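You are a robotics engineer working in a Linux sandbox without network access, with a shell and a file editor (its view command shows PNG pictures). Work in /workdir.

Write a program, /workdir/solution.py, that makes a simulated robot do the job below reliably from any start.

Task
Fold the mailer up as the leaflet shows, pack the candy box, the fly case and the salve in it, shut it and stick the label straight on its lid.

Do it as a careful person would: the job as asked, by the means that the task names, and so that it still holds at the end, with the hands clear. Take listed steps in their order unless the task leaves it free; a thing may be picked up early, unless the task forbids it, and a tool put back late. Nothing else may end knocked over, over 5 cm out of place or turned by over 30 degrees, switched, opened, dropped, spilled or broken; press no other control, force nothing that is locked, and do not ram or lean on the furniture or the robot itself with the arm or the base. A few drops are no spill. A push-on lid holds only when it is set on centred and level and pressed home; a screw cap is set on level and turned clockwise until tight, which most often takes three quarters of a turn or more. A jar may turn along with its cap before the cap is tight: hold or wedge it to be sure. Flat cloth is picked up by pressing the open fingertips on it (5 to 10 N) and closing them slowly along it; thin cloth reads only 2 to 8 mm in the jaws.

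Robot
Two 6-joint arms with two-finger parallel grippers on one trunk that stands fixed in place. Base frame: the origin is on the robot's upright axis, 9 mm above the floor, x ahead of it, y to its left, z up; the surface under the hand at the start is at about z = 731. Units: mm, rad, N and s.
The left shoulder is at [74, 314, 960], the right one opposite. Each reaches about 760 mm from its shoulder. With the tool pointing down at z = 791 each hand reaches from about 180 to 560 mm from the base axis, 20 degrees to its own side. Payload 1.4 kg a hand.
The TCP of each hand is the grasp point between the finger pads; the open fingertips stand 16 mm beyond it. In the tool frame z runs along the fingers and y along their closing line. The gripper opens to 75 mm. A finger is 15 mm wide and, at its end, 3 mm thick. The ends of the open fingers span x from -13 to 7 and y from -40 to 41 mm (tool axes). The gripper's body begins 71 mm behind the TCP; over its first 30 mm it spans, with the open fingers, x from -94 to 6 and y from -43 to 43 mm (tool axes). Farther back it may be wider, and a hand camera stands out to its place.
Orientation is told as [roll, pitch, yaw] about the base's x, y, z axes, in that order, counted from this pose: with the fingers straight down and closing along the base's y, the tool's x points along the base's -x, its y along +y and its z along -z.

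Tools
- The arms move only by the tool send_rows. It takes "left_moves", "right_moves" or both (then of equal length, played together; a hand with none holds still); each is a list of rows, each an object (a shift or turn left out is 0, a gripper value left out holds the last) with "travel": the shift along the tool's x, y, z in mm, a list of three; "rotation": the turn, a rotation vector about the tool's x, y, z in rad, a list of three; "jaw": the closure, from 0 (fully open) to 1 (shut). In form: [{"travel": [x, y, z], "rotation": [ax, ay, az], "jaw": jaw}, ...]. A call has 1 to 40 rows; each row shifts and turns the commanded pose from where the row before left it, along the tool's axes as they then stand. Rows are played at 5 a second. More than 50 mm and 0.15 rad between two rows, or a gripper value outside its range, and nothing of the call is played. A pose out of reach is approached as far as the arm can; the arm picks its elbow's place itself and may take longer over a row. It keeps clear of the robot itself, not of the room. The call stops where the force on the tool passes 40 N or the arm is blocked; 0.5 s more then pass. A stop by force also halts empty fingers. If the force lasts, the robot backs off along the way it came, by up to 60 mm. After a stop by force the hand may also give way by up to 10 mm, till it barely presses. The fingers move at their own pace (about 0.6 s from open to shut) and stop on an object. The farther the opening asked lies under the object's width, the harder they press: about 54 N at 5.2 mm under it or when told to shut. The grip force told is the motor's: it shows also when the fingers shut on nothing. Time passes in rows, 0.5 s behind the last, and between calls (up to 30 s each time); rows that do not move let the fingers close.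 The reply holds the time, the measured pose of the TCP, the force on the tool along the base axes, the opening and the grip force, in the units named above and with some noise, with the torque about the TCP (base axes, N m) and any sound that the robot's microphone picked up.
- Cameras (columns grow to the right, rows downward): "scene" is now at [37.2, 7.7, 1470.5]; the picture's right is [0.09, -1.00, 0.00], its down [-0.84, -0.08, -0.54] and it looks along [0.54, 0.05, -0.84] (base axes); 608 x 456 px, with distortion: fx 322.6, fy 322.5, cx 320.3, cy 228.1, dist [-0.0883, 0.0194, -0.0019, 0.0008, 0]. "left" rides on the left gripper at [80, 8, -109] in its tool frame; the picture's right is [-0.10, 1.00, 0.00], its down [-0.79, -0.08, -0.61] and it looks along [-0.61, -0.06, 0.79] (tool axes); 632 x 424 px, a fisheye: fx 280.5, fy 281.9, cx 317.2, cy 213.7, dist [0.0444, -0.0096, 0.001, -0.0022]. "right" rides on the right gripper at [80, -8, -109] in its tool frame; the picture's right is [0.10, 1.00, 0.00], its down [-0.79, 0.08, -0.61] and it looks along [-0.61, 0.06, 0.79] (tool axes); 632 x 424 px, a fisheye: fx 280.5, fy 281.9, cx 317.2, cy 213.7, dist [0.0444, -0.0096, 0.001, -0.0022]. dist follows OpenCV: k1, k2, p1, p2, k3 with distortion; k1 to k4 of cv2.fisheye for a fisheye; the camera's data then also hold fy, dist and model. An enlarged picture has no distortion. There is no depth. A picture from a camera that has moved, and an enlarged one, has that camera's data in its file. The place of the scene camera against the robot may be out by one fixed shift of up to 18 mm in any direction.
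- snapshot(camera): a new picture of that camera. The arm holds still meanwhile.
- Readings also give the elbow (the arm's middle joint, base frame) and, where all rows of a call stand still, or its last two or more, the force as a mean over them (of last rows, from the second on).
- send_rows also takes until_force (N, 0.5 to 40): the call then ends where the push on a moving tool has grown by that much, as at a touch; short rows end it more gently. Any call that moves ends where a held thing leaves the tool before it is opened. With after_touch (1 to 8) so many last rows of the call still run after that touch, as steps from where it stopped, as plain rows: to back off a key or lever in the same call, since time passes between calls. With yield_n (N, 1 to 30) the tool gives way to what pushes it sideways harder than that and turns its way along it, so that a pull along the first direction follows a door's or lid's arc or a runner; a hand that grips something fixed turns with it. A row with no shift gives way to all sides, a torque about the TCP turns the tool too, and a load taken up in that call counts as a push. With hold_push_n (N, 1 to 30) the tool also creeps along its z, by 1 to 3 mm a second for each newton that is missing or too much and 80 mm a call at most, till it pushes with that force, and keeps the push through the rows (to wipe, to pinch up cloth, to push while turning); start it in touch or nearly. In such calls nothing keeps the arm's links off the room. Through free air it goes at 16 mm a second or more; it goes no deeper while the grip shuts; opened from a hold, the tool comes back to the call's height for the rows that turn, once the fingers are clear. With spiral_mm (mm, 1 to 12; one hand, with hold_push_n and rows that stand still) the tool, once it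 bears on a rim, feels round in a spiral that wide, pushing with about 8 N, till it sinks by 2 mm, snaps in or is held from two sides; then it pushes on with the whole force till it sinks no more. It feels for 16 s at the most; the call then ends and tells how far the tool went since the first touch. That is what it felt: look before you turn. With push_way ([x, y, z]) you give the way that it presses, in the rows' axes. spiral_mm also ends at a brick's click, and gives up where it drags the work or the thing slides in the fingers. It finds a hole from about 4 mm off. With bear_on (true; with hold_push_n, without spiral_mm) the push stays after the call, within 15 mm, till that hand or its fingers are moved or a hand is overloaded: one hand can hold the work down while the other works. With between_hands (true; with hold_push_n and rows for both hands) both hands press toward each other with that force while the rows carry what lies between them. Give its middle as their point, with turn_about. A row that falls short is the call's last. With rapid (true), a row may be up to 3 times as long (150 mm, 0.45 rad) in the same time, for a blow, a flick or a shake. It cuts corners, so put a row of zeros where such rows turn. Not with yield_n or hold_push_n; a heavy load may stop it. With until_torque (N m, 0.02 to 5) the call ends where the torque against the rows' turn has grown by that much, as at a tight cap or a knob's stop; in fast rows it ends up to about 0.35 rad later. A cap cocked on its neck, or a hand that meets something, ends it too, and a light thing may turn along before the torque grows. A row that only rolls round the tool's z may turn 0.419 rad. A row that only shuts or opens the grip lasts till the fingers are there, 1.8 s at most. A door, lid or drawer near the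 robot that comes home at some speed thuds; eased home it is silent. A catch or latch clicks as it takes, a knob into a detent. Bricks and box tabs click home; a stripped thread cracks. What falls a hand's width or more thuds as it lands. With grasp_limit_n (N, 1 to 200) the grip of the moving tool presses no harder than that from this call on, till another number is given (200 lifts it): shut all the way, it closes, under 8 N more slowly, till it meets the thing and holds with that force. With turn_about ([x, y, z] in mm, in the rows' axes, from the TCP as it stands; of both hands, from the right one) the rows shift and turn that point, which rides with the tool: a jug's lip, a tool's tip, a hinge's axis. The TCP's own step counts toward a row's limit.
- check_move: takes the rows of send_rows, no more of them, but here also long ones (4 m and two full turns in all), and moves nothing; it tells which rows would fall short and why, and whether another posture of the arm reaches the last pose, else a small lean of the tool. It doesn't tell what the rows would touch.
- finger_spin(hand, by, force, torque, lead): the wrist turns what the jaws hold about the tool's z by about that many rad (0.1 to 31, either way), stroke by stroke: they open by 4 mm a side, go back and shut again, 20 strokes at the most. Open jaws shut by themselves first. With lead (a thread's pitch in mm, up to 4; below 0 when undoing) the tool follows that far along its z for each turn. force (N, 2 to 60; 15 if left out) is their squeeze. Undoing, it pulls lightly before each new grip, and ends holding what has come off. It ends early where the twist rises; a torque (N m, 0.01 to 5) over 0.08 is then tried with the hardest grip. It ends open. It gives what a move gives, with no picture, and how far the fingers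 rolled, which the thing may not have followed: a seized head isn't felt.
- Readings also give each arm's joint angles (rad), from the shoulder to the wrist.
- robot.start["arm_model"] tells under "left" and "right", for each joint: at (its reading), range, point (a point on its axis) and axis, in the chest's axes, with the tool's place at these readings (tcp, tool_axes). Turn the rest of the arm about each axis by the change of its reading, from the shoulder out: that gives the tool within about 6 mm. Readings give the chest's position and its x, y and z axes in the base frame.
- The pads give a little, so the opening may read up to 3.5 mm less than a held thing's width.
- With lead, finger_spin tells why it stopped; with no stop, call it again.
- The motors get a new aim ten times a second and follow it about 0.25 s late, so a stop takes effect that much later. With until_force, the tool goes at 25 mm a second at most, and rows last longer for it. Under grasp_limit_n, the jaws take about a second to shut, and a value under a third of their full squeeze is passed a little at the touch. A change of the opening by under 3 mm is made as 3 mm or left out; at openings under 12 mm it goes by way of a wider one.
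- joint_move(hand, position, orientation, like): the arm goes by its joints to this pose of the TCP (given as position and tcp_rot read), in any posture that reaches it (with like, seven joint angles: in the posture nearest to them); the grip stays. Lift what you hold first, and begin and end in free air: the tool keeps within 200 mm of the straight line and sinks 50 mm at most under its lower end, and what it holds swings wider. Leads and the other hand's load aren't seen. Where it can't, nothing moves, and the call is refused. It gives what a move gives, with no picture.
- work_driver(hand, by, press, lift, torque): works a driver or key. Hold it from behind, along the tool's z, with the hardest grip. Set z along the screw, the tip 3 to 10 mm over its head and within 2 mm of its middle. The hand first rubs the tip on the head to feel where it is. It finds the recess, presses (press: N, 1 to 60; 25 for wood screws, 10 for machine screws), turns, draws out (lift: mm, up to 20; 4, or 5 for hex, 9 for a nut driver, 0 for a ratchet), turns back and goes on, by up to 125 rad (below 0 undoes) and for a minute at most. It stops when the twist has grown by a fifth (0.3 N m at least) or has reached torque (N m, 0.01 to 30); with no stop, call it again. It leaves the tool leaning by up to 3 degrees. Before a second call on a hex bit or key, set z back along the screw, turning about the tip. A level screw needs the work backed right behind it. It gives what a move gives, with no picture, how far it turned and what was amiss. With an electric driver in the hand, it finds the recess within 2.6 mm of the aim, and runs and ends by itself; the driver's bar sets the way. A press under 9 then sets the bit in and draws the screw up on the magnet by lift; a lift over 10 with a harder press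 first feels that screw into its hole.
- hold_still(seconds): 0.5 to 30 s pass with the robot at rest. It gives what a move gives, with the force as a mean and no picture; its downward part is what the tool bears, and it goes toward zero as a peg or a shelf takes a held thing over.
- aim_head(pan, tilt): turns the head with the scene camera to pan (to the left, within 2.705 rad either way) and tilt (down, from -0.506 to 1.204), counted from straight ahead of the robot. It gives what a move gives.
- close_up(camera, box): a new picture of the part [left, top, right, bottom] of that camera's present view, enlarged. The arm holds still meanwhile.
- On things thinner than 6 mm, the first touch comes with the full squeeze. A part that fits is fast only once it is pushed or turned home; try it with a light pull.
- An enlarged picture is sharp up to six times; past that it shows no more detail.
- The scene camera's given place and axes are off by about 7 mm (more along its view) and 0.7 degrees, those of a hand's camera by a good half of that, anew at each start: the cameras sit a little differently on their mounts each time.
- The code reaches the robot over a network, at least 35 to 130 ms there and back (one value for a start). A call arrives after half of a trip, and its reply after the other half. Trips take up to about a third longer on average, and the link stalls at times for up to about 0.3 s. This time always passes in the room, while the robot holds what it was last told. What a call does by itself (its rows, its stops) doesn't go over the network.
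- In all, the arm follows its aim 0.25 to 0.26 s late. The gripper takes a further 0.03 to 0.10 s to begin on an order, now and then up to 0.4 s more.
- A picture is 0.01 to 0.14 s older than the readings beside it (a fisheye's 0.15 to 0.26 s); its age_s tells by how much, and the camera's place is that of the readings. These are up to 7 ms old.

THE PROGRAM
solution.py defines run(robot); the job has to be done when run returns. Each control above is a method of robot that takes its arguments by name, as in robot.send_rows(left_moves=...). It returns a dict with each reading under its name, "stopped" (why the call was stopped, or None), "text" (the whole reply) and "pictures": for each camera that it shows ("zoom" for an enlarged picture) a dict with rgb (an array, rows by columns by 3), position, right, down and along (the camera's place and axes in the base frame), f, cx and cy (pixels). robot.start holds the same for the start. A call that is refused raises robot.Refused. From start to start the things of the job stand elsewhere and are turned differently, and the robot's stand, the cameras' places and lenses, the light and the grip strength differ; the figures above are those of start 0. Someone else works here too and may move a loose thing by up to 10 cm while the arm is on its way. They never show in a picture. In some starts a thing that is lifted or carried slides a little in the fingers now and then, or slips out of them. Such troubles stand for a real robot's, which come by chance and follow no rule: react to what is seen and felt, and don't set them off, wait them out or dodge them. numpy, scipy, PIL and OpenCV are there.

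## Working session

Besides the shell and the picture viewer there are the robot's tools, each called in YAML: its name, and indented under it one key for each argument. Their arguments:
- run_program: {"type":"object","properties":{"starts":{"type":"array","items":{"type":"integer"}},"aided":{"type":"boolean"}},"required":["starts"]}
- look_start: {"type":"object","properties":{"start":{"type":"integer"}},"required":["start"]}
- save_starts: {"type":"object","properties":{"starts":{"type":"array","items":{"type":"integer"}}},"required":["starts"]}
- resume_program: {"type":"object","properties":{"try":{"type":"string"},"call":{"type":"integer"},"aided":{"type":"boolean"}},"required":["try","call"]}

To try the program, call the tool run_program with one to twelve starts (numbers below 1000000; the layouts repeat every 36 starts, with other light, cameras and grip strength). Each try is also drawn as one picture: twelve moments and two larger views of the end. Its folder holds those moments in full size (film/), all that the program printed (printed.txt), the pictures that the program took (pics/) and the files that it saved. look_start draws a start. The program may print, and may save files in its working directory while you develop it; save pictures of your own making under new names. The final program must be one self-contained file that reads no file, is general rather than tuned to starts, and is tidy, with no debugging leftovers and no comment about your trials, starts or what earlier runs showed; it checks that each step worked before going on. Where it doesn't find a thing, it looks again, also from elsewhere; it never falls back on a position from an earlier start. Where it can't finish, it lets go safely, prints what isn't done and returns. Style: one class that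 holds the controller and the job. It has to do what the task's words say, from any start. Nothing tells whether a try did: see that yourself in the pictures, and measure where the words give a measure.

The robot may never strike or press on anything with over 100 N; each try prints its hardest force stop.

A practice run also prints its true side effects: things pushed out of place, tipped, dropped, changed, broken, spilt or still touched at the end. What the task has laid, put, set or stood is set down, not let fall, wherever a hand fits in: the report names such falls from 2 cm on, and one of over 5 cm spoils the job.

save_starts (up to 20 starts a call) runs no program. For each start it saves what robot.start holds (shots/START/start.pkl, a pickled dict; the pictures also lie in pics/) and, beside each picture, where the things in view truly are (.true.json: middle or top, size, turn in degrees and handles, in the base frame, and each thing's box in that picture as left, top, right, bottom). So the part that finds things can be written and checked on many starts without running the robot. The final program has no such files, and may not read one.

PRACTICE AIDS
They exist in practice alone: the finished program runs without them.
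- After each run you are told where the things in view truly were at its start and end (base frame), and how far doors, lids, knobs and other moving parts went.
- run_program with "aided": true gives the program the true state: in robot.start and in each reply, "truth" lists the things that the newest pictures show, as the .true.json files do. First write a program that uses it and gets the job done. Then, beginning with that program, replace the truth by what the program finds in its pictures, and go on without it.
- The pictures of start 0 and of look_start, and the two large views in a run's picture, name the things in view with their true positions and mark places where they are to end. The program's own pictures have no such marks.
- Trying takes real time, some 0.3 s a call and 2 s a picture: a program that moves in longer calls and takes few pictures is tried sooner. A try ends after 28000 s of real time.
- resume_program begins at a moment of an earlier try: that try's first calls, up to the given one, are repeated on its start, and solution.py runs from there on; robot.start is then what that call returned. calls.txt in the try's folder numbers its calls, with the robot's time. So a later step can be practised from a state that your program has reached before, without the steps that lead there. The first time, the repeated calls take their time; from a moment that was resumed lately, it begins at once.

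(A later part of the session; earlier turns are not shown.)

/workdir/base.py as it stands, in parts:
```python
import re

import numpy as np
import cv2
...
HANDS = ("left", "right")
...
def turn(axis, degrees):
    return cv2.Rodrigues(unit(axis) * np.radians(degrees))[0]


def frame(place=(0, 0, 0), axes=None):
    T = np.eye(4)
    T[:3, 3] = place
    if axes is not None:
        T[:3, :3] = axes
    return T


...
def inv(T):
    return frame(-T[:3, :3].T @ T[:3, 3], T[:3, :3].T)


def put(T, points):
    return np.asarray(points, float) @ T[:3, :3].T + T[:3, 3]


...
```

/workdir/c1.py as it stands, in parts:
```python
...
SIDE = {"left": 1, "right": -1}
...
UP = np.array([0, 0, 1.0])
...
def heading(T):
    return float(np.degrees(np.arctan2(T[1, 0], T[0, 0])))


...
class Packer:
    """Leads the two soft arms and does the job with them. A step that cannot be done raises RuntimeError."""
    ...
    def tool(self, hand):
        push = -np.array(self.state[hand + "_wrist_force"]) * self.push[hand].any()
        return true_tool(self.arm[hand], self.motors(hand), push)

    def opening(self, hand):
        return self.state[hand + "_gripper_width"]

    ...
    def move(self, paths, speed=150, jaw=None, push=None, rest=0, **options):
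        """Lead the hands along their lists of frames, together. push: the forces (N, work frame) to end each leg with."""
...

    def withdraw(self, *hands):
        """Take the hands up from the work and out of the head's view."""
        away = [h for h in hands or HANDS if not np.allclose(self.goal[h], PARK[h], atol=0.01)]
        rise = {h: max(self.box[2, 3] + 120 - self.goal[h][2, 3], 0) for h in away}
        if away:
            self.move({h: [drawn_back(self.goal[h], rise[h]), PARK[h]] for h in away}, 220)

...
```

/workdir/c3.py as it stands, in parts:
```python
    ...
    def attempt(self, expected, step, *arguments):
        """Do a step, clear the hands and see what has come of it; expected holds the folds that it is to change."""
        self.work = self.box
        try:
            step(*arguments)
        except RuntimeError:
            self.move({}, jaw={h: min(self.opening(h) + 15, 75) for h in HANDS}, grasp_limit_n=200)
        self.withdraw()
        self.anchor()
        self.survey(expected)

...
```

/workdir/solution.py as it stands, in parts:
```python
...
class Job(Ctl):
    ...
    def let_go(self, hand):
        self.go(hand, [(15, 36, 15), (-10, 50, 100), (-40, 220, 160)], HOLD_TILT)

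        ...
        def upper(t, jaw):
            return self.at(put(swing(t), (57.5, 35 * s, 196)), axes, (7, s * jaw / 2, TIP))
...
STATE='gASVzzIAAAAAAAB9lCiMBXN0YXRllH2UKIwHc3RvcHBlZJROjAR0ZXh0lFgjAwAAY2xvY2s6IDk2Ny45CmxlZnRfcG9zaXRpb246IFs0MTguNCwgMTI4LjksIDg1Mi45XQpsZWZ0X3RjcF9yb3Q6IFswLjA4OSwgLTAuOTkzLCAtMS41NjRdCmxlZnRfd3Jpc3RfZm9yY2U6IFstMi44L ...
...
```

```bash
cd /workdir; ls runs | tail -5; ls shots | head -50
```

```text
073_start29
074_start29
075_start29
076_start29
077_start29
0
1
10
11
12
13
14
15
16
17
18
19
2
20
21
22
23
24
25
26
27
28
29
3
30
31
32
33
34
35
4
5
6
7
8
9
```

```bash
cd /workdir && cat >> c4.py <<'EOF'

    def do_job(self):
        stages = {"laying the blank ready": self.prepare, "folding it up": self.fold_up, "packing": self.pack_all,
                  "shutting the lid": self.shut, "sticking the label on": self.label}
        try:
            for name in list(stages):
                stages[name]()
                del stages[name]
        except (RuntimeError, self.robot.Refused) as trouble:
            print(f"Stopped, as {trouble}. Not done: {', '.join(stages)}.")
            with suppress(RuntimeError, self.robot.Refused):
                self.let_go()
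                self.withdraw()
        else:
            print("The mailer is folded, packed, shut and labelled.")


def run(robot):
    Packer(robot).do_job()
EOF
python3 - <<'EOF'
s=open('c3.py').read()
s=s.replace('''            self.move({}, jaw={h: min(self.opening(h) + 15, 75) for h in HANDS}, grasp_limit_n=200)
''','''            self.let_go()
''')
open('c3.py','w').write(s)
s=open('c1.py').read()
s=s.replace('''    def withdraw(self''','''    def let_go(self):
        self.move({}, jaw={h: min(self.opening(h) + 15, 75) for h in HANDS}, grasp_limit_n=200)

    def withdraw(self''')
open('c1.py','w').write(s)
s=open('base.py').read()
s=s.replace('import re\n','import re\nfrom contextlib import suppress\n',1)
open('base.py','w').write(s)
EOF
cat > dev.py <<'EOF'


import pickle, time, base64, traceback, zlib, sys
from PIL import Image
np.set_printoptions(precision=1,suppress=True,linewidth=200)
SHORT={'mailer front wall':'F','mailer back wall':'B','mailer lid':'lid','mailer tuck flap':'tuck'}
for _a,_b in (('left','L'),('right','R')):
    SHORT.update({f'mailer {_a} front ear':_b+'fe',f'mailer {_a} back ear':_b+'be',f'mailer {_a} outer wall':_b+'o',f'mailer {_a} wall top':_b+'t',f'mailer {_a} inner wall':_b+'i',f'mailer {_a} lid wing':_b+'w'})
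LONG={'F':'front','B':'back','lid':'lid','tuck':'tuck',**{a+k:b+' '+v for a,b in (('L','left'),('R','right')) for k,v in dict(fe='front ear',be='back ear',w='wing',o='outer',t='top',i='inner').items()}}
class Quit(Exception): pass
class Count:
    def __init__(s,robot,n): s.r=robot; s.n=n; s.start=s.last=robot.start; s.Refused=robot.Refused
    def __getattr__(s,k):
        def f(**kw):
            s.n+=1
            try: s.last=getattr(s.r,k)(**kw)
            except s.Refused as e: print('  REFUSED',s.n,k,str(e)[:200]); raise
            if s.last.get('stopped'): print('  STOP',s.n,[f.name+':%d'%f.lineno for f in traceback.extract_stack()[-6:-2]],s.last['stopped'][:120])
            m=re.search('heard: ([^\n]*)',s.last.get('text',''))
            if m: print('  heard',s.n,m.group(1)[:60])
            return s.last
        return f
class Dev(Packer):
    def note(s,*a): print('  #',*a)
    def save(s,name):
        d={k:v for k,v in s.__dict__.items() if k not in('robot','pic')}
        d['state']={k:v for k,v in s.state.items() if k!='pictures'}
        d['scene']={k:v for k,v in s.scene.items() if k not in('green',)}; d['scene']['rgb']=np.zeros((456,608,0),np.uint8); d['n']=s.robot.n
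        pickle.dump(d,open('%03d_%s.state'%(s.robot.n,name),'wb'))
    def look(s,*a):
        s.pic=Packer.look(s,*a); s.truth={t['name']:t for t in s.robot.last.get('truth',[])}; return s.pic
    def keep(s,tag,**more):
        p={k:v for k,v in s.pic.items() if k not in('green','rgb')}; name='v_%03d_%s'%(s.robot.n,tag)
        Image.fromarray(s.pic['rgb']).save(name+'.png'); pickle.dump(dict(pic=p,truth=s.truth,**more),open(name+'.pkl','wb'))
    def tell(s,est=True):
        old=s.__dict__.setdefault('told',{}); out=[]; m=s.truth.get('mailer')
        for k,v in SHORT.items():
            e=s.folds[LONG[v]]; t=s.truth[k]['now'] if k in s.truth else None
            if t is None:
                if est and abs(e-old.get(v+'e',0))>6: out.append('%s~%.0f'%(v,e)); old[v+'e']=e
            elif abs(t-old.get(v,0))>1.5 or (est and abs(e-t)>9): out.append('%s=%.0f'%(v,t)+est*('~%.0f'%e)); old[v]=t; old[v+'e']=e
        if m:
            T=frame([*m['centre'][:2],0],turn(UP,m['yaw']+90))
            if not hasattr(s,'W'): s.W=s.box@inv(T)
            D=inv(s.W@T)@s.box; out.append('| err %.0f,%.0f,%.1f'%(*D[:2,3],heading(D))+(' tilt%.0f'%m['tilt'])*(m['tilt']>1))
        return ' '.join(out)+est*(' at %.0f,%.0f,%.0f'%(*s.box[:2,3],heading(s.box)))
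    def survey(s,expected):
        before=dict(box=s.box,folds=dict(s.folds),expected=expected,locked=set(s.locked)); tag=s.__dict__.pop('tag','look')
        try: Packer.survey(s,expected)
        finally:
            s.keep(tag,before=before,box=s.box,folds=s.folds); print('[%d %s] %.0fs'%(s.robot.n,tag,s.robot.last.get('clock',s.state['clock'])),s.tell())
        s.save(tag)
        if tag in STOP_AT: raise Quit(tag)
    def attempt(s,expected,step,*a):
        s.tag=step.__name__+''.join('_'+str(x)[0] for x in a if not isinstance(x,np.ndarray)); Packer.attempt(s,expected,step,*a)
    def see(s,tag,r=130,at=(20,0,50)):
        s.look(put(s.box,at),r); s.keep(tag); print('  <%d %s>'%(s.robot.n,tag),s.tell(False))
    def cam(s,h,tag):
        Image.fromarray(s.robot.snapshot(camera=h)['pictures'][h]['rgb']).save('v_%03d_%s.png'%(s.robot.n,tag))
    def rep(s,h,tag='',off=(0,0,16)):
        m=np.array([1,SIDE[h],1]); f=lambda v:','.join('%.0f'%x for x in v*m); t=put(inv(s.work)@s.tool(h),off)
        return ' '.join([tag+h[0].upper(),f(t),'e',f(t-put(inv(s.work)@s.goal[h],off)),'F',f(np.array(s.state[h+'_wrist_force'])),'w%.1f'%s.state[h+'_gripper_width']])
    def play(s,plan,*a,**k):
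        Packer.play(s,plan,*a,**k)
        f=sys._getframe()
        while f.f_code.co_name in('play','move','go','come','sweep','bend','press','hold'): f=f.f_back
        t={t['name']:t for t in s.state.get('truth',[])}; old=s.__dict__.setdefault('told2',{}); new={v:t[k]['now'] for k,v in SHORT.items() if k in t}
        if 'mailer' in t: new.update(zip(('x','y','z','yaw','tilt'),(*t['mailer']['centre'],t['mailer']['yaw']+90,t['mailer']['tilt'])))
        new={k:v for k,v in new.items() if abs(v-old.get(k,0))>1.4}; old.update(new)
        open('trace.txt','a').write('%d %s:%d %s | %s\n'%(s.robot.n,f.f_code.co_name,f.f_lineno-f.f_code.co_firstlineno,'  '.join(s.rep(h) for h in plan),' '.join('%s=%.0f'%kv for kv in new.items())))
STOP_AT=()
def run(robot):
    if STATE:
        j=Dev(Count(robot,0)) if 'arm_model' in robot.start else Dev.__new__(Dev)
        j.__dict__.update(pickle.loads(zlib.decompress(base64.b64decode(STATE)))); j.robot=Count(robot,j.n)
    else: j=Dev(Count(robot,0))
    try: exp(j)
    except Exception as e: print('EXC',repr(e),[(f.name,f.lineno) for f in traceback.extract_tb(e.__traceback__)][1:])
    print(' '*3000)
def exp(j): j.do_job()
EOF
cat > mk.py <<'EOF'
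import sys,base64,glob,pickle,os,zlib
# mk.py [exp.py] [run call] | mk.py final
FILES='base card vis track things c1 c2 c3 c4'.split()
src=''.join(open(f+'.py').read()+('' if f[0]=='c' and f!='card' else '\n\n') for f in FILES)
st=''
if sys.argv[1:]==['final']: open('solution.py','w').write(src); sys.exit()
if len(sys.argv)>3:
    f=glob.glob('runs/%03d_*/%03d_*.state'%(int(sys.argv[2]),int(sys.argv[3])))[0]
    st=base64.b64encode(zlib.compress(open(f,'rb').read())).decode(); print('resume',f)
open('solution.py','w').write(src+open('dev.py').read()+(open(sys.argv[1]).read() if len(sys.argv)>1 else '')+f'\nSTATE={st!r}\n')
compile(open('solution.py').read(),'s','exec')
EOF
python3 mk.py && python3 -m pyflakes solution.py 2>&1 | head
```

```text
python3.13: No module named pyflakes
```

run_program:
  starts: [29,0]
  aided: true

```text
start 29: the program ran to its end; ended at 253 s after 147 calls; force stops 1, the hardest at 40 N; side effects: none; picture: runs/078_start29/film.png
truly, at the start (base frame, mm): mailer middle [408.0, -18.0, 734.0], turned -73.0 degrees; candy box middle [336.0, 391.0, 741.0], turned 1.0 degrees; mailer inside top [412.0, -16.0, 735.0], turned -73.0 degrees; fly case middle [482.0, 298.0, 741.0], turned -116.0 degrees; salve middle [434.0, 437.0, 741.0], turned -89.0 degrees; label middle [574.0, -238.0, 807.0], turned -118.0 degrees; mailer left inner wall middle [354.0, 161.0, 734.0], turned to -0.0 degrees (shut 90.0, open 0.0); mailer left wall top middle [363.0, 131.0, 734.0], turned to -0.0 degrees (shut 90.0, open 0.0); mailer left outer wall middle [372.0, 100.0, 734.0], turned to -0.0 degrees (shut 90.0, open 0.0); mailer left front ear middle [300.0, 67.0, 734.0], turned to -0.0 degrees (shut 90.0, open 0.0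); mailer left back ear middle [451.0, 113.0, 734.0], turned to 0.0 degrees (shut 90.0, open 0.0); mailer left lid wing middle [531.0, 128.0, 734.0], turned to 0.0 degrees (shut 90.0, open 0.0); mailer right front ear middle [365.0, -148.0, 734.0], turned to -0.0 degrees (shut 90.0, open 0.0); mailer right inner wall middle [462.0, -196.0, 734.0], turned to -0.0 degrees (shut 90.0, open 0.0); mailer right wall top middle [453.0, -166.0, 734.0], turned to -0.0 degrees (shut 90.0, open 0.0); mailer front wall middle [331.0, -41.0, 734.0], turned to 0.0 degrees (shut 90.0, open 0.0)
truly, at the end (base frame, mm): mailer middle [421.0, -51.0, 751.0], turned -82.0 degrees; candy box middle [336.0, 391.0, 741.0], turned 1.0 degrees; mailer inside top [425.0, -51.0, 751.0], turned -82.0 degrees; fly case middle [482.0, 298.0, 741.0], turned -116.0 degrees; salve middle [434.0, 437.0, 741.0], turned -89.0 degrees; label middle [574.0, -238.0, 807.0], turned -118.0 degrees; mailer right front ear middle [393.0, -169.0, 795.0], turned to -0.8 degrees (shut 90.0, open 0.0); mailer right inner wall middle [448.0, -236.0, 751.0], turned to -0.0 degrees (shut 90.0, open 0.0); mailer right wall top middle [443.0, -204.0, 751.0], turned to -0.0 degrees (shut 90.0, open 0.0); mailer right outer wall middle [439.0, -172.0, 751.0], turned to 0.0 degrees (shut 90.0, open 0.0); mailer left inner wall middle [407.0, 113.0, 777.0], turned to 69.2 degrees (shut 90.0, open 0.0); mailer left front ear middle [361.0, 54.0, 795.0], turned to -0.8 degrees (shut 90.0, open 0.0); mailer front wall middle [377.0, -58.0, 796.0], turned to 79.3 degrees (shut 90.0, open 0.0); mailer left wall top middle [399.0, 102.0, 751.0], turned to 6.7 degrees (shut 90.0, open 0.0)
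truly, parts that move: mailer left inner wall turns from 90 (shut) to 0 (open) degrees: -0 at the start, -0 to 124.1 on the way, 69.2 at the end; mailer left wall top turns from 90 (shut) to 0 (open) degrees: -0 at the start, -0 to 18.2 on the way, 6.7 at the end; mailer left outer wall turns from 90 (shut) to 0 (open) degrees: -0 at the start, -5.3 to 13 on the way, 0.2 at the end; mailer left front ear turns from 90 (shut) to 0 (open) degrees: -0 at the start, -0.8 to 1.3 on the way, -0.8 at the end; mailer left back ear turns from 90 (shut) to 0 (open) degrees: 0 at the start, 0 to 0.4 on the way, 0.1 at the end; mailer left lid wing turns from 90 (shut) to 0 (open) degrees: 0 at the start, 0 to 0.4 on the way, 0.4 at the end; mailer right front ear turns from 90 (shut) to 0 (open) degrees: -0 at the start, -0.8 to -0 on the way, -0.8 at the end; mailer right inner wall turns from 90 (shut) to 0 (open) degrees: -0 at the start, -0.1 to -0 on the way, -0 at the end

start 0: the program ran to its end; ended at 211 s after 126 calls; force stops 0; side effects: none; picture: runs/078_start0/film.png
truly, at the start (base frame, mm): mailer middle [456.0, 27.0, 733.0], turned -88.0 degrees; candy box middle [550.0, 343.0, 740.0], turned -52.0 degrees; mailer inside top [460.0, 27.0, 734.0], turned -88.0 degrees; fly case middle [601.0, 231.0, 740.0], turned 12.0 degrees; salve middle [554.0, 446.0, 740.0], turned 72.0 degrees; label middle [427.0, -286.0, 807.0], turned -68.0 degrees; mailer right front ear middle [381.0, -88.0, 733.0], turned to -0.0 degrees (shut 90.0, open 0.0); mailer front wall middle [376.0, 24.0, 733.0], turned to 0.0 degrees (shut 90.0, open 0.0); mailer right outer wall middle [461.0, -95.0, 733.0], turned to -0.0 degrees (shut 90.0, open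 0.0); mailer left front ear middle [373.0, 136.0, 733.0], turned to -0.0 degrees (shut 90.0, open 0.0); mailer right wall top middle [462.0, -128.0, 733.0], turned to -0.0 degrees (shut 90.0, open 0.0); mailer right inner wall middle [463.0, -159.0, 733.0], turned to -0.0 degrees (shut 90.0, open 0.0); mailer left outer wall middle [451.0, 150.0, 733.0], turned to -0.0 degrees (shut 90.0, open 0.0); mailer right back ear middle [539.0, -82.0, 733.0], turned to 0.0 degrees (shut 90.0, open 0.0); label feeder middle [470.0, -269.0, 769.0], turned -68.0 degrees; mailer back wall middle [537.0, 30.0, 733.0], turned to -0.0 degrees (shut 90.0, open 0.0)
truly, at the end (base frame, mm): mailer middle [437.0, 36.0, 751.0], turned -88.0 degrees; candy box middle [550.0, 343.0, 740.0], turned -52.0 degrees; mailer inside top [442.0, 36.0, 751.0], turned -88.0 degrees; fly case middle [601.0, 231.0, 740.0], turned 12.0 degrees; salve middle [554.0, 446.0, 740.0], turned 72.0 degrees; label middle [427.0, -286.0, 807.0], turned -68.0 degrees; label feeder middle [470.0, -269.0, 769.0], turned -68.0 degrees; mailer left front ear middle [388.0, 146.0, 796.0], turned to -9.7 degrees (shut 90.0, open 0.0); mailer left inner wall middle [440.0, 201.0, 777.0], turned to 70.6 degrees (shut 90.0, open 0.0); mailer right front ear middle [397.0, -78.0, 796.0], turned to -9.7 degrees (shut 90.0, open 0.0); mailer right inner wall middle [445.0, -150.0, 751.0], turned to -0.0 degrees (shut 90.0, open 0.0); mailer left wall top middle [431.0, 191.0, 751.0], turned to 6.0 degrees (shut 90.0, open 0.0); mailer right wall top middle [444.0, -118.0, 751.0], turned to 0.0 degrees (shut 90.0, open 0.0); mailer left outer wall middle [432.0, 159.0, 751.0], turned to 0.1 degrees (shut 90.0, open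 0.0); mailer right outer wall middle [442.0, -86.0, 751.0], turned to -0.0 degrees (shut 90.0, open 0.0)
truly, parts that move: mailer right front ear turns from 90 (shut) to 0 (open) degrees: -0 at the start, -23.8 to 0.1 on the way, -9.7 at the end; mailer front wall turns from 90 (shut) to 0 (open) degrees: 0 at the start, 0 to 144.9 on the way, 85.7 at the end; mailer right outer wall turns from 90 (shut) to 0 (open) degrees: -0 at the start, -0 to 5.4 on the way, -0 at the end; mailer left front ear turns from 90 (shut) to 0 (open) degrees: -0 at the start, -23.8 to 0.1 on the way, -9.7 at the end; mailer right wall top turns from 90 (shut) to 0 (open) degrees: -0 at the start, -0 to -0 on the way, 0 at the end; mailer right inner wall turns from 90 (shut) to 0 (open) degrees: -0 at the start, -0 to -0 on the way, -0 at the end; mailer left outer wall turns from 90 (shut) to 0 (open) degrees: -0 at the start, -0 to 11.4 on the way, 0.1 at the end; mailer right back ear turns from 90 (shut) to 0 (open) degrees: 0 at the start, 0 to 0.1 on the way, 0.1 at the end
```

```bash
cd /workdir && cat > last.sh <<'EOF'
#!/bin/bash
# last.sh [run]: print the output of the newest run's starts
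n=${1:-$(ls runs | tail -1 | cut -c1-3)}
for d in runs/${n}_*; do echo "== $d"; grep -v '^ *$' $d/printed.txt | cut -c1-220; done
EOF
./last.sh; cat mont.py; tail -30 runs/078_start29/trace.txt
```

```text
== runs/078_start0
[28 look] 32s | err -0,0,-0.0 at 448,2,2
  # left cal 10 [-0.9 -0.2  0.6 -0.5] 0.50 0.1
[50 look] 60s | err 0,-0,0.0 at 448,2,2
  # right cal 10 [-0.8 -0.5  0.8 -0.1] 0.52 0.1
[64 slide] 76s | err 1,0,0.2 at 442,12,2
[77 raise_inner_l] 108s Lt=6~1 Li=71~76 | err 0,-0,0.2 at 432,0,2
[90 crease_wall_-] 137s F~25 | err -0,0,-0.7 at 434,3,3
[103 crease_wall_1] 166s B~18 | err -0,-0,-0.6 at 434,5,3
[125 bend_front] 204s Lfe=-10~1 Rfe=-10~1 | err 5,-6,0.4 tilt20 at 434,5,3
Stopped, as the mailer is not to be seen as it should be. Not done: folding it up, packing, shutting the lid, sticking the label on.
== runs/078_start29
[28 look] 31s | err 0,-0,0.0 at 425,-20,17
  # left cal 10 [-1.4 -0.7  0.4 -0.3] 0.54 1.1
[50 look] 59s | err 0,-0,0.0 at 425,-20,17
  # right cal 10 [-0.5 -0.2  0.7 -0.3] 0.48 0.1
[64 slide] 75s | err 1,-1,-0.2 at 440,6,5
[77 raise_inner_l] 106s Lt=6~2 Li=69~76 | err -0,-1,0.3 at 425,-14,6
[90 crease_wall_-] 132s F~11 Lt=4~1 | err -0,-0,-0.4 at 436,-16,6
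[103 crease_wall_-] 162s F=16~16 Lt=7~2 | err -0,-1,0.3 at 434,-46,8
  STOP 106 ['press:794', 'go:782', 'move:687', 'play:1641'] stopped in row 4 (right hand): the force on the tool passed its limit at 40 N (the readings are from after the stop); th
[111 crease_wall_1] 177s | err -0,0,0.5 at 442,-69,5
[124 crease_wall_1] 206s B~18 | err -0,-0,-0.4 at 442,-66,5
[146 bend_front] 244s F=79~16 | err 2,-14,-2.4 tilt19 at 442,-66,5
Stopped, as the mailer is not to be seen as it should be. Not done: folding it up, packing, shutting the lid, sticking the label on.
import sys
from PIL import Image
def mont(fs,cols=3,out='/workdir/a.png',w=608):
    ims=[Image.open(f).convert('RGB') for f in fs]
    h=int(w*0.75)
    im=Image.new('RGB',(w*cols,h*((len(ims)+cols-1)//cols)))
    for i,x in enumerate(ims):
        s=min(w/x.width,h/x.height); im.paste(x.resize((int(x.width*s),int(x.height*s)),Image.LANCZOS),(w*(i%cols),h*(i//cols)))
    im.save(out)
if __name__=='__main__': mont(sys.argv[3:],int(sys.argv[1]),w=int(sys.argv[2]))
114 crease_wall:10 R 82,-3,13 e 10,-3,12 F 4,-1,22 w0.0 | 
115 crease_wall:11 L -27,179,120 e -0,-2,-2 F -2,3,0 w55.4 | 
116 crease_wall:11 L -18,160,31 e -1,-1,-1 F -2,2,2 w55.4 | 
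117 crease_wall:12 L -17,158,32 e 0,-3,-0 F -2,2,1 w2.2 | Lt=8 Li=81
118 crease_wall:13 L 34,157,79 e 4,-4,7 F -7,1,1 w2.2 | B=46 Lo=13 Li=68 Ro=6 x=441 z=771 tilt=46
119 crease_wall:14 L 0,158,57 e 1,-3,3 F 3,-3,0 w2.2 | B=22 Lo=3 Li=78 Ro=4 x=429 z=753 tilt=22
120 crease_wall:15 R 53,10,68 e -2,0,-2 F 3,-1,-1 w0.0 | Ro=1
121 crease_wall:16 L -18,161,32 e -1,-0,-0 F 0,-0,3 w2.2 | B=20 Lo=0 Li=82 x=425 y=-64 z=734 tilt=0
122 crease_wall:17 L -18,163,31 e -1,2,-1 F 0,-0,1 w50.0 | Lt=7 Li=70
123 withdraw:5 L -183,490,241 e -0,2,-2 F -0,-2,-2 w50.0  R -258,308,244 e -1,-0,1 F 1,-1,-1 w0.0 | 
125 bend_front:9 L 23,22,106 e 3,-1,-1 F -6,4,0 w0.0 | 
126 bend_front:9 L 30,-0,9 e 2,-0,2 F -0,-0,1 w0.0 | 
127 bend_front:9 L 34,-1,10 e 6,-1,8 F 2,-1,24 w0.0 | 
128 bend_front:10 R -116,91,98 e -1,1,-2 F 2,0,1 w0.0 | 
129 bend_front:10 R -119,63,8 e -1,1,-1 F 0,-0,3 w0.0 | 
130 bend_front:11 R -112,61,10 e -7,-1,-3 F -6,1,0 w0.0 | 
131 bend_front:11 R -108,64,20 e -10,2,-4 F -6,2,-3 w0.0 | F=26
132 bend_front:11 R -102,63,30 e -12,1,-3 F -7,2,-2 w0.0 | F=37
133 bend_front:11 R -98,63,35 e -22,1,-5 F -13,3,3 w0.0 | F=46
134 bend_front:11 R -42,59,58 e 22,-3,14 F -4,-0,-0 w0.0 | F=93 x=432 yaw=9
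135 bend_front:11 R -39,59,59 e 25,-3,15 F -4,1,3 w0.0 | F=96
136 bend_front:12 R -37,59,54 e 16,-3,9 F -6,-0,2 w0.0 | F=100
137 bend_front:12 R -31,58,53 e 11,-4,8 F -7,2,5 w0.0 | F=107
138 bend_front:12 R -24,57,49 e 8,-5,8 F -3,-0,4 w0.0 | F=116
139 bend_front:12 R -35,61,30 e -12,-1,-5 F -7,1,3 w0.0 | F=114
140 bend_front:12 R -28,61,23 e -13,-1,-4 F -6,1,6 w0.0 | F=132
141 bend_front:12 R -26,61,22 e -11,-1,-4 F -6,1,8 w0.0 | F=135
143 bend_front:14 R -96,63,100 e -1,1,-0 F 0,0,-2 w0.0 | F=80
144 withdraw:5 L -181,484,243 e 0,-1,-0 F -1,-1,-3 w0.0  R -258,311,241 e -1,-0,-2 F -1,-2,-3 w0.0 | x=421 y=-51 z=751 tilt=19
147 let_go:1 L -182,485,243 e 0,-1,0 F 0,-0,-2 w15.1  R -258,312,242 e -1,1,-2 F -1,-1,-1 w15.1 | 
```

```bash
cd /workdir && awk '$1>=56 && $1<=112' runs/078_start29/trace.txt; grep -n "FLEX\|def tool" -A1 old/*.py | head -40
```

```text
59 slide:11 L -12,95,10 e -2,0,2 F 1,-0,2 w0.0  R 9,94,6 e -0,-1,-2 F 0,-0,2 w0.0 | 
60 slide:12 L -14,97,5 e -4,3,4 F -3,3,8 w0.0  R 10,95,5 e -0,1,4 F -2,2,7 w0.0 | 
61 slide:14 L 25,117,5 e 2,2,3 F -7,1,5 w0.0  R 3,74,5 e -0,-1,4 F -2,4,6 w0.0 | x=422 y=8 yaw=5
62 slide:16 L 21,115,61 e -1,1,1 F 1,-1,-4 w0.0  R 4,76,59 e 1,2,-1 F -1,-0,-2 w0.0 | 
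63 withdraw:5 L -248,409,245 e -1,1,2 F 1,0,-1 w0.0  R -248,393,243 e -1,1,0 F -1,-1,-3 w0.0 | 
65 raise_inner:6 R -5,37,102 e 0,-0,-1 F -4,3,-0 w0.0 | 
66 raise_inner:6 R -0,-0,7 e -0,-0,0 F -2,2,4 w0.0 | 
67 raise_inner:6 R 4,-3,11 e 4,-3,9 F 2,0,24 w0.0 | 
68 raise_inner:7 L -27,218,120 e -2,-2,-0 F -6,1,0 w0.0 | 
69 raise_inner:10 L -27,220,5 e -2,-1,-1 F 0,-0,0 w0.0 | 
70 raise_inner:11 L -29,220,0 e -4,0,1 F -1,1,6 w0.0 | 
71 raise_inner:12 L -32,217,0 e -7,1,1 F -5,9,4 w0.0 | 
72 raise_inner:13 L -29,195,47 e -4,-0,-1 F -1,5,2 w0.0 | Lt=18 Li=33
73 raise_inner:15 L -24,211,63 e 1,2,0 F 4,-1,-1 w0.0 | Lt=4 Li=13
74 raise_inner:21 L -12,122,40 e -2,-3,-1 F -1,3,2 w0.0 | Lo=2 Lt=16 Li=124
75 raise_inner:22 L -28,190,100 e -3,0,0 F 2,-1,-2 w0.0 | Lo=1 Lt=6 Li=69
76 withdraw:5 L -193,412,241 e -1,1,-2 F -1,-2,-2 w0.0  R -257,385,241 e -0,-1,-2 F -1,-1,-3 w0.0 | x=408 y=-12
78 crease_wall:10 R -79,37,103 e -2,-0,-1 F -3,2,0 w0.0 | 
79 crease_wall:10 R -75,1,7 e -3,1,0 F -2,2,4 w0.0 | 
80 crease_wall:10 R -73,-2,8 e -1,-2,6 F 0,1,25 w0.0 | 
81 crease_wall:11 L -31,181,124 e -4,0,2 F -6,2,0 w55.4 | 
82 crease_wall:11 L -20,162,31 e -3,1,-1 F -4,3,1 w55.4 | 
83 crease_wall:12 L -18,158,31 e -1,-3,-0 F -0,0,1 w2.2 | Lt=8 Li=81
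84 crease_wall:13 L -44,157,52 e 14,-4,6 F 6,-0,2 w2.2 | F=40 Lo=3 Li=79 Ro=4 x=396 z=767 tilt=40
85 crease_wall:14 L -25,160,40 e 9,-2,-3 F -5,1,0 w2.2 | F=10 Ro=2 x=407 z=743 tilt=10
86 crease_wall:15 R -57,11,69 e -2,1,-1 F -1,-1,-3 w0.0 | 
87 crease_wall:16 L -0,156,44 e 17,-5,12 F -5,2,7 w2.2 | B=8 Lo=-5 Lt=4 Li=90 Ro=1 x=421 y=-14 z=750 yaw=7 tilt=13
88 crease_wall:17 L -3,156,34 e 14,-5,2 F -2,-1,2 w49.7 | F=12 B=-0 Lo=0 Li=70 x=419 z=734 tilt=0
89 withdraw:5 L -73,374,227 e 91,-60,-16 F 2,0,1 w49.7  R -220,308,220 e 30,-54,-23 F -2,-2,-3 w0.0 | 
91 crease_wall:10 R -108,-57,122 e -31,-94,19 F -3,3,-0 w0.0 | 
92 crease_wall:10 R -106,-103,29 e -34,-103,22 F -1,2,2 w0.0 | 
93 crease_wall:10 R -116,-93,9 e -44,-93,7 F -0,0,15 w0.0 | F=10 x=422 z=743 yaw=11 tilt=10
94 crease_wall:11 L 15,153,89 e 42,-30,-32 F -9,3,-0 w54.7 | 
95 crease_wall:11 L 4,135,4 e 21,-28,-27 F -7,3,3 w54.7 | F=-0 Lt=8 Li=75 z=734 tilt=0
96 crease_wall:12 L 7,146,5 e 24,-17,-26 F 0,4,3 w2.2 | Lt=10 Li=80 x=416 y=-24 yaw=6
97 crease_wall:13 L -10,148,51 e 47,-14,5 F 2,7,18 w2.2 | F=44 Lo=2 Lt=4 Li=89 x=401 z=772 tilt=44
98 crease_wall:14 L 4,147,18 e 37,-16,-25 F -2,6,5 w2.2 | F=12 Li=87 x=415 z=747 tilt=13
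99 crease_wall:15 R -93,-89,91 e -38,-99,21 F -2,1,-2 w0.0 | F=16 Lo=0 Lt=6 Li=82 x=407 y=-38 z=742 yaw=8 tilt=9
100 crease_wall:16 L 5,132,13 e 22,-31,-19 F -6,2,6 w2.2 | B=10 lid=6 Lo=-5 Li=87 x=419 y=-41 z=753 tilt=15
101 crease_wall:17 L 0,133,4 e 17,-29,-27 F -4,2,3 w50.0 | B=0 lid=0 Lo=-0 Li=69 x=417 y=-44 z=734 tilt=0
102 withdraw:5 L -102,411,233 e 70,-27,-10 F 2,-0,-2 w50.4  R -233,304,221 e 30,-53,-22 F -0,-2,-1 w0.0 | 
104 crease_wall:10 R 38,-88,136 e -24,-126,33 F -1,0,0 w0.0 | 
105 crease_wall:10 R 44,-134,39 e -28,-134,32 F -4,4,2 w0.0 | 
107 let_go:1 L -154,474,248 e -1,1,5 F 3,0,2 w65.2  R 77,-18,10 e 5,-18,8 F 5,-5,-0 w15.1 | x=426 y=-67 yaw=5
108 withdraw:5 R -267,317,248 e -1,-2,4 F 2,0,-0 w15.1 | 
112 crease_wall:10 R 64,36,104 e 3,-1,1 F -2,1,1 w0.0 | 
old/base.py:131:FLEX = np.array([1.5, 1.0, 1.5, 5, 5, 5]) / 1000
old/base.py-132-PLAY = 0.003
--
old/base.py:143:        q = q + FLEX * load + PLAY * (np.tanh((g + load) / 0.1) - np.tanh(g / 0.1))
old/base.py-144-    return small(e[0]) @ forward(arm, q)[0]
--
old/ctl.py:37:    def tool(self, hand):
old/ctl.py-38-        return true_tool(self.arm[hand], self.motors(hand), -np.array(self.state[hand + "_wrist_force"]) * self.push[hand].any())
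--
old/dry.py:33:    def tool(s,h): return s.goal[h]
old/dry.py-34-    def retrue(s,*a): pass
```

```bash
cd /workdir && awk '$1>=65' runs/078_start0/trace.txt;  sed -n '/^def exp/,$p' runs/027_start29/solution.py; grep -v '^ *$' runs/027_start29/printed.txt
```

```text
65 raise_inner:6 R -5,39,103 e 0,1,-0 F -7,3,-0 w0.0 | 
66 raise_inner:6 R -2,1,7 e -2,1,-0 F -1,1,2 w0.0 | 
67 raise_inner:6 R 5,-1,16 e 5,-1,15 F -1,2,27 w0.0 | 
68 raise_inner:7 L -25,217,119 e -0,-3,-1 F -6,1,0 w0.0 | 
69 raise_inner:10 L -27,219,6 e -2,-2,0 F -1,0,2 w0.0 | 
70 raise_inner:11 L -27,220,0 e -2,-0,1 F -1,1,7 w0.0 | 
71 raise_inner:12 L -28,217,-0 e -3,0,0 F -3,9,4 w0.0 | 
72 raise_inner:13 L -26,193,47 e -1,-3,-0 F 0,6,3 w0.0 | Lt=17 Li=37
73 raise_inner:15 L -26,213,61 e -1,4,-2 F 0,-0,-1 w0.0 | Lt=4 Li=16
74 raise_inner:21 L -14,120,39 e -4,-5,-3 F -2,2,2 w0.0 | Lo=3 Lt=15 Li=126
75 raise_inner:22 L -25,191,99 e -0,1,-1 F 5,-2,-1 w0.0 | Lo=1 Lt=6 Li=71
76 withdraw:5 L -217,392,233 e -0,-1,-0 F -1,-1,-2 w0.0  R -238,405,233 e -1,-1,-1 F 2,0,-1 w0.0 | x=440 y=26
78 crease_wall:10 R -78,38,102 e -1,0,-1 F -4,3,0 w0.0 | 
79 crease_wall:10 R -76,2,7 e -4,2,-0 F -2,1,4 w0.0 | 
80 crease_wall:10 R -71,1,10 e 1,1,9 F -1,3,28 w0.0 | 
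81 crease_wall:11 L -29,179,123 e -2,-1,-1 F -6,2,-1 w54.7 | 
82 crease_wall:11 L -19,161,32 e -2,0,-1 F 1,1,1 w54.7 | 
83 crease_wall:12 L -19,157,32 e -2,-3,-1 F -2,-0,0 w2.2 | Lt=8 Li=81
84 crease_wall:13 L -60,159,48 e -1,-2,0 F 3,1,4 w2.2 | F=55 Lo=3 Li=80 Ro=4 x=418 z=775 tilt=55
85 crease_wall:14 L -36,159,44 e -2,-1,-1 F -4,1,1 w2.2 | F=25 x=436 z=755 tilt=25
86 crease_wall:15 R -56,11,67 e -1,1,-3 F -1,0,-4 w0.0 | Li=81 Ro=1
87 crease_wall:16 L -18,160,34 e -1,-0,0 F -5,2,1 w2.2 | Lo=1 x=442 y=28 z=733 tilt=1
88 crease_wall:17 L -17,161,34 e -0,0,-0 F -4,0,1 w50.0 | Li=71
89 withdraw:5 L -201,409,234 e -2,1,1 F 1,0,-2 w50.0  R -236,389,233 e -1,-2,-1 F -2,-2,-3 w0.0 | 
91 crease_wall:10 R 58,38,101 e -4,1,-2 F -8,3,-0 w0.0 | 
92 crease_wall:10 R 71,-1,8 e -1,-1,1 F 1,0,2 w0.0 | 
93 crease_wall:10 R 75,-0,13 e 3,-0,12 F -1,2,24 w0.0 | 
94 crease_wall:11 L -29,179,124 e -2,-1,-1 F 0,1,2 w55.1 | 
95 crease_wall:11 L -18,159,33 e -1,-1,-1 F -2,1,4 w55.1 | 
96 crease_wall:12 L -17,157,34 e -0,-3,0 F -0,1,2 w2.2 | Li=81
97 crease_wall:13 L 36,157,81 e 5,-3,7 F -6,0,2 w2.2 | B=46 Lo=11 Li=71 Ro=5 x=458 z=770 tilt=46
98 crease_wall:14 L 2,157,60 e 1,-3,2 F 3,-2,0 w2.2 | B=22 Lo=2 Li=80 Ro=4 x=446 z=752 tilt=22
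99 crease_wall:15 R 54,10,67 e -1,0,-3 F 5,-2,-1 w0.0 | Ro=1
100 crease_wall:16 L -18,159,34 e -1,-1,-0 F -0,-1,2 w2.2 | B=20 Lo=0 Li=83 x=442 y=30 z=733 tilt=0
101 crease_wall:17 L -18,159,33 e -1,-1,-1 F 0,0,1 w50.0 | Lt=6 Li=71
102 withdraw:5 L -203,405,233 e -2,-1,-1 F -3,-1,-4 w50.0  R -237,392,234 e -0,-1,1 F 2,-0,-2 w0.0 | 
104 bend_front:9 L 21,24,109 e 1,0,2 F -5,3,-0 w0.0 | 
105 bend_front:9 L 27,-0,8 e -1,-0,1 F -1,2,2 w0.0 | 
106 bend_front:9 L 34,-4,13 e 6,-4,11 F 4,0,24 w0.0 | 
107 bend_front:10 R -117,91,99 e -2,1,-1 F -4,3,0 w0.0 | 
108 bend_front:10 R -119,64,8 e -1,2,-1 F 0,0,4 w0.0 | 
109 bend_front:11 R -107,60,14 e -3,-2,1 F -5,2,2 w0.0 | 
110 bend_front:11 R -103,60,23 e -4,-2,-1 F -5,1,-2 w0.0 | F=36
111 bend_front:11 R -93,61,33 e -3,-1,0 F -5,2,-2 w0.0 | F=51
112 bend_front:11 R -80,60,42 e -4,-2,2 F -8,2,1 w0.0 | F=66
113 bend_front:11 R -63,60,47 e 1,-2,3 F -6,1,0 w0.0 | F=83
114 bend_front:11 R -61,60,47 e 3,-2,3 F -6,1,0 w0.0 | F=85
115 bend_front:12 R -50,60,47 e 3,-2,1 F -8,1,1 w0.0 | F=100
116 bend_front:12 R -42,60,45 e 0,-2,0 F -8,1,2 w0.0 | F=110
117 bend_front:12 R -32,60,41 e -0,-2,0 F -6,2,2 w0.0 | F=122
118 bend_front:12 R -23,59,36 e -1,-3,1 F -6,0,4 w0.0 | F=135
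119 bend_front:12 R -21,60,32 e -6,-2,5 F -11,5,11 w0.0 | F=141 Lfe=-10 Rfe=-10
120 bend_front:12 R -17,59,32 e -2,-3,6 F -6,1,11 w0.0 | F=143 Lfe=-18 Rfe=-18
122 bend_front:14 R -96,61,99 e -1,-1,-1 F 2,0,-3 w0.0 | F=86 Lfe=-10 Rfe=-10
123 withdraw:5 L -203,404,234 e -2,-1,0 F 2,0,1 w0.0  R -238,392,233 e -1,-2,-1 F -3,-1,-3 w0.0 | x=437 y=36 z=751 tilt=20
126 let_go:1 L -203,405,235 e -2,-0,1 F -0,-0,-2 w15.1  R -238,393,233 e -1,-1,-1 F -2,-0,-1 w15.1 | 
def exp(j):
    L,R='left','right'
    j.go(R,(0,0,30),(60,40,5))
    j.press(R,-72,0,(80,40,5))
    g=np.array([-15,161,33.])
    j.go(L,[g+(10,5,55),g],[(0,0,0),(0,0,-8)],jaw=60)
    j.go(L,g,(0,0,-8),jaw=0,rest=3); j.rep(L,'pinch'); j.see('pinch')
    an=steps(0,55,8)
    j.sweep(L,lambda a: put(across(-51.5,-a),g),an,[(0,0,a-8) for a in an],force=4,speed=60,rest=15); j.rep(L,'F'); j.rep(R); j.see('F')
    j.go(L,put(across(-51.5,-25),g),(0,0,17),speed=60)
    j.go(R,[(-72,0,4),(-60,0,60)],(80,40,5),speed=60)
    j.go(L,[g+(0,0,10),g],[(0,0,0),(0,0,-8)],speed=60); j.see('down')
    j.go(L,g,(0,0,-8),jaw=50)
    g=np.array([-20,161,33.])
    j.go(L,g,(0,0,50))
    j.press(R,72,0,(90,40,10))
    j.go(L,g,(0,0,50),jaw=0,rest=3); j.see('pinch')
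    an=steps(0,48,8)
    j.sweep(L,lambda a: put(across(51.5,-a),g),an,[(0,0,50-a) for a in an],force=4,speed=60,rest=15); j.rep(L,'B'); j.rep(R); j.see('B')
    j.go(L,put(across(51.5,-22),g),(0,0,28),speed=60)
    j.go(R,[(72,0,4),(40,0,70)],(90,40,10),speed=60)
    j.go(L,[g+(0,0,10),g],[(0,0,43),(0,0,50)],speed=60); j.see('down')
    j.go(L,g,(0,0,50),jaw=60)
    j.go(L,g+(-20,10,70),(0,0,20)); j.see('rel')
    j.save('a')
   pinch left tip [-15.  157.4  33.9] goal [-15. 161.  33.] F [-1.3 -0.7  1.6] w 2.2 dq [  0. -10.   1.  -5.  -3.   5.]
[pinch] t=110 [425.0, -1.0, 734.0] -88.0 0 Lt=7 Li=82
   F left tip [-57.9 158.   53.7] goal [-57.6 161.   48.8] F [ 0.5  1.4 10.3] w 2.2 dq [  3. -35. -28. -40.  37.   7.]
    right tip [-71.5   1.4   8.6] goal [-72.    0.    1.5] F [-0.8 -2.6 26.5] w 0.0 dq [  -5. -119.  -63. -183. -118.    2.]
[F] t=116 [402.0, -1.0, 776.0] -87.0 56 F=55 Li=90 Rfe=1 Ro=2
[down] t=122 [425.0, 2.0, 734.0] -88.0 0 F=25 Lt=5 Li=84 Rfe=1 Ro=1
[pinch] t=132 [426.0, 2.0, 734.0] -88.0 0 Lt=7 Li=82 Ro=1
   B left tip [ 32.8 158.9  82.7] goal [ 28.2 161.   75.2] F [-6.9  0.7  1.2] w 2.2 dq [ 11. -15.  17.  71. -12.  14.]
    right tip [73.4  5.1 13.3] goal [72.   0.   1.5] F [-1.7  0.  24.1] w 0.0 dq [   3. -152.  -75. -215. -109.  -15.]
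[B] t=137 [442.0, 3.0, 771.0] -88.0 46 B=46 Lo=14 Lt=6 Li=69 Ro=6
[down] t=143 [426.0, 1.0, 734.0] -88.0 0 F=25 B=20 Lo=1 Lt=6 Li=83 Ro=1
[rel] t=146 [426.0, 1.0, 734.0] -88.0 0 F=25 B=20 Lo=1 Lt=5 Li=69 Ro=1
SAVED a call 97
```

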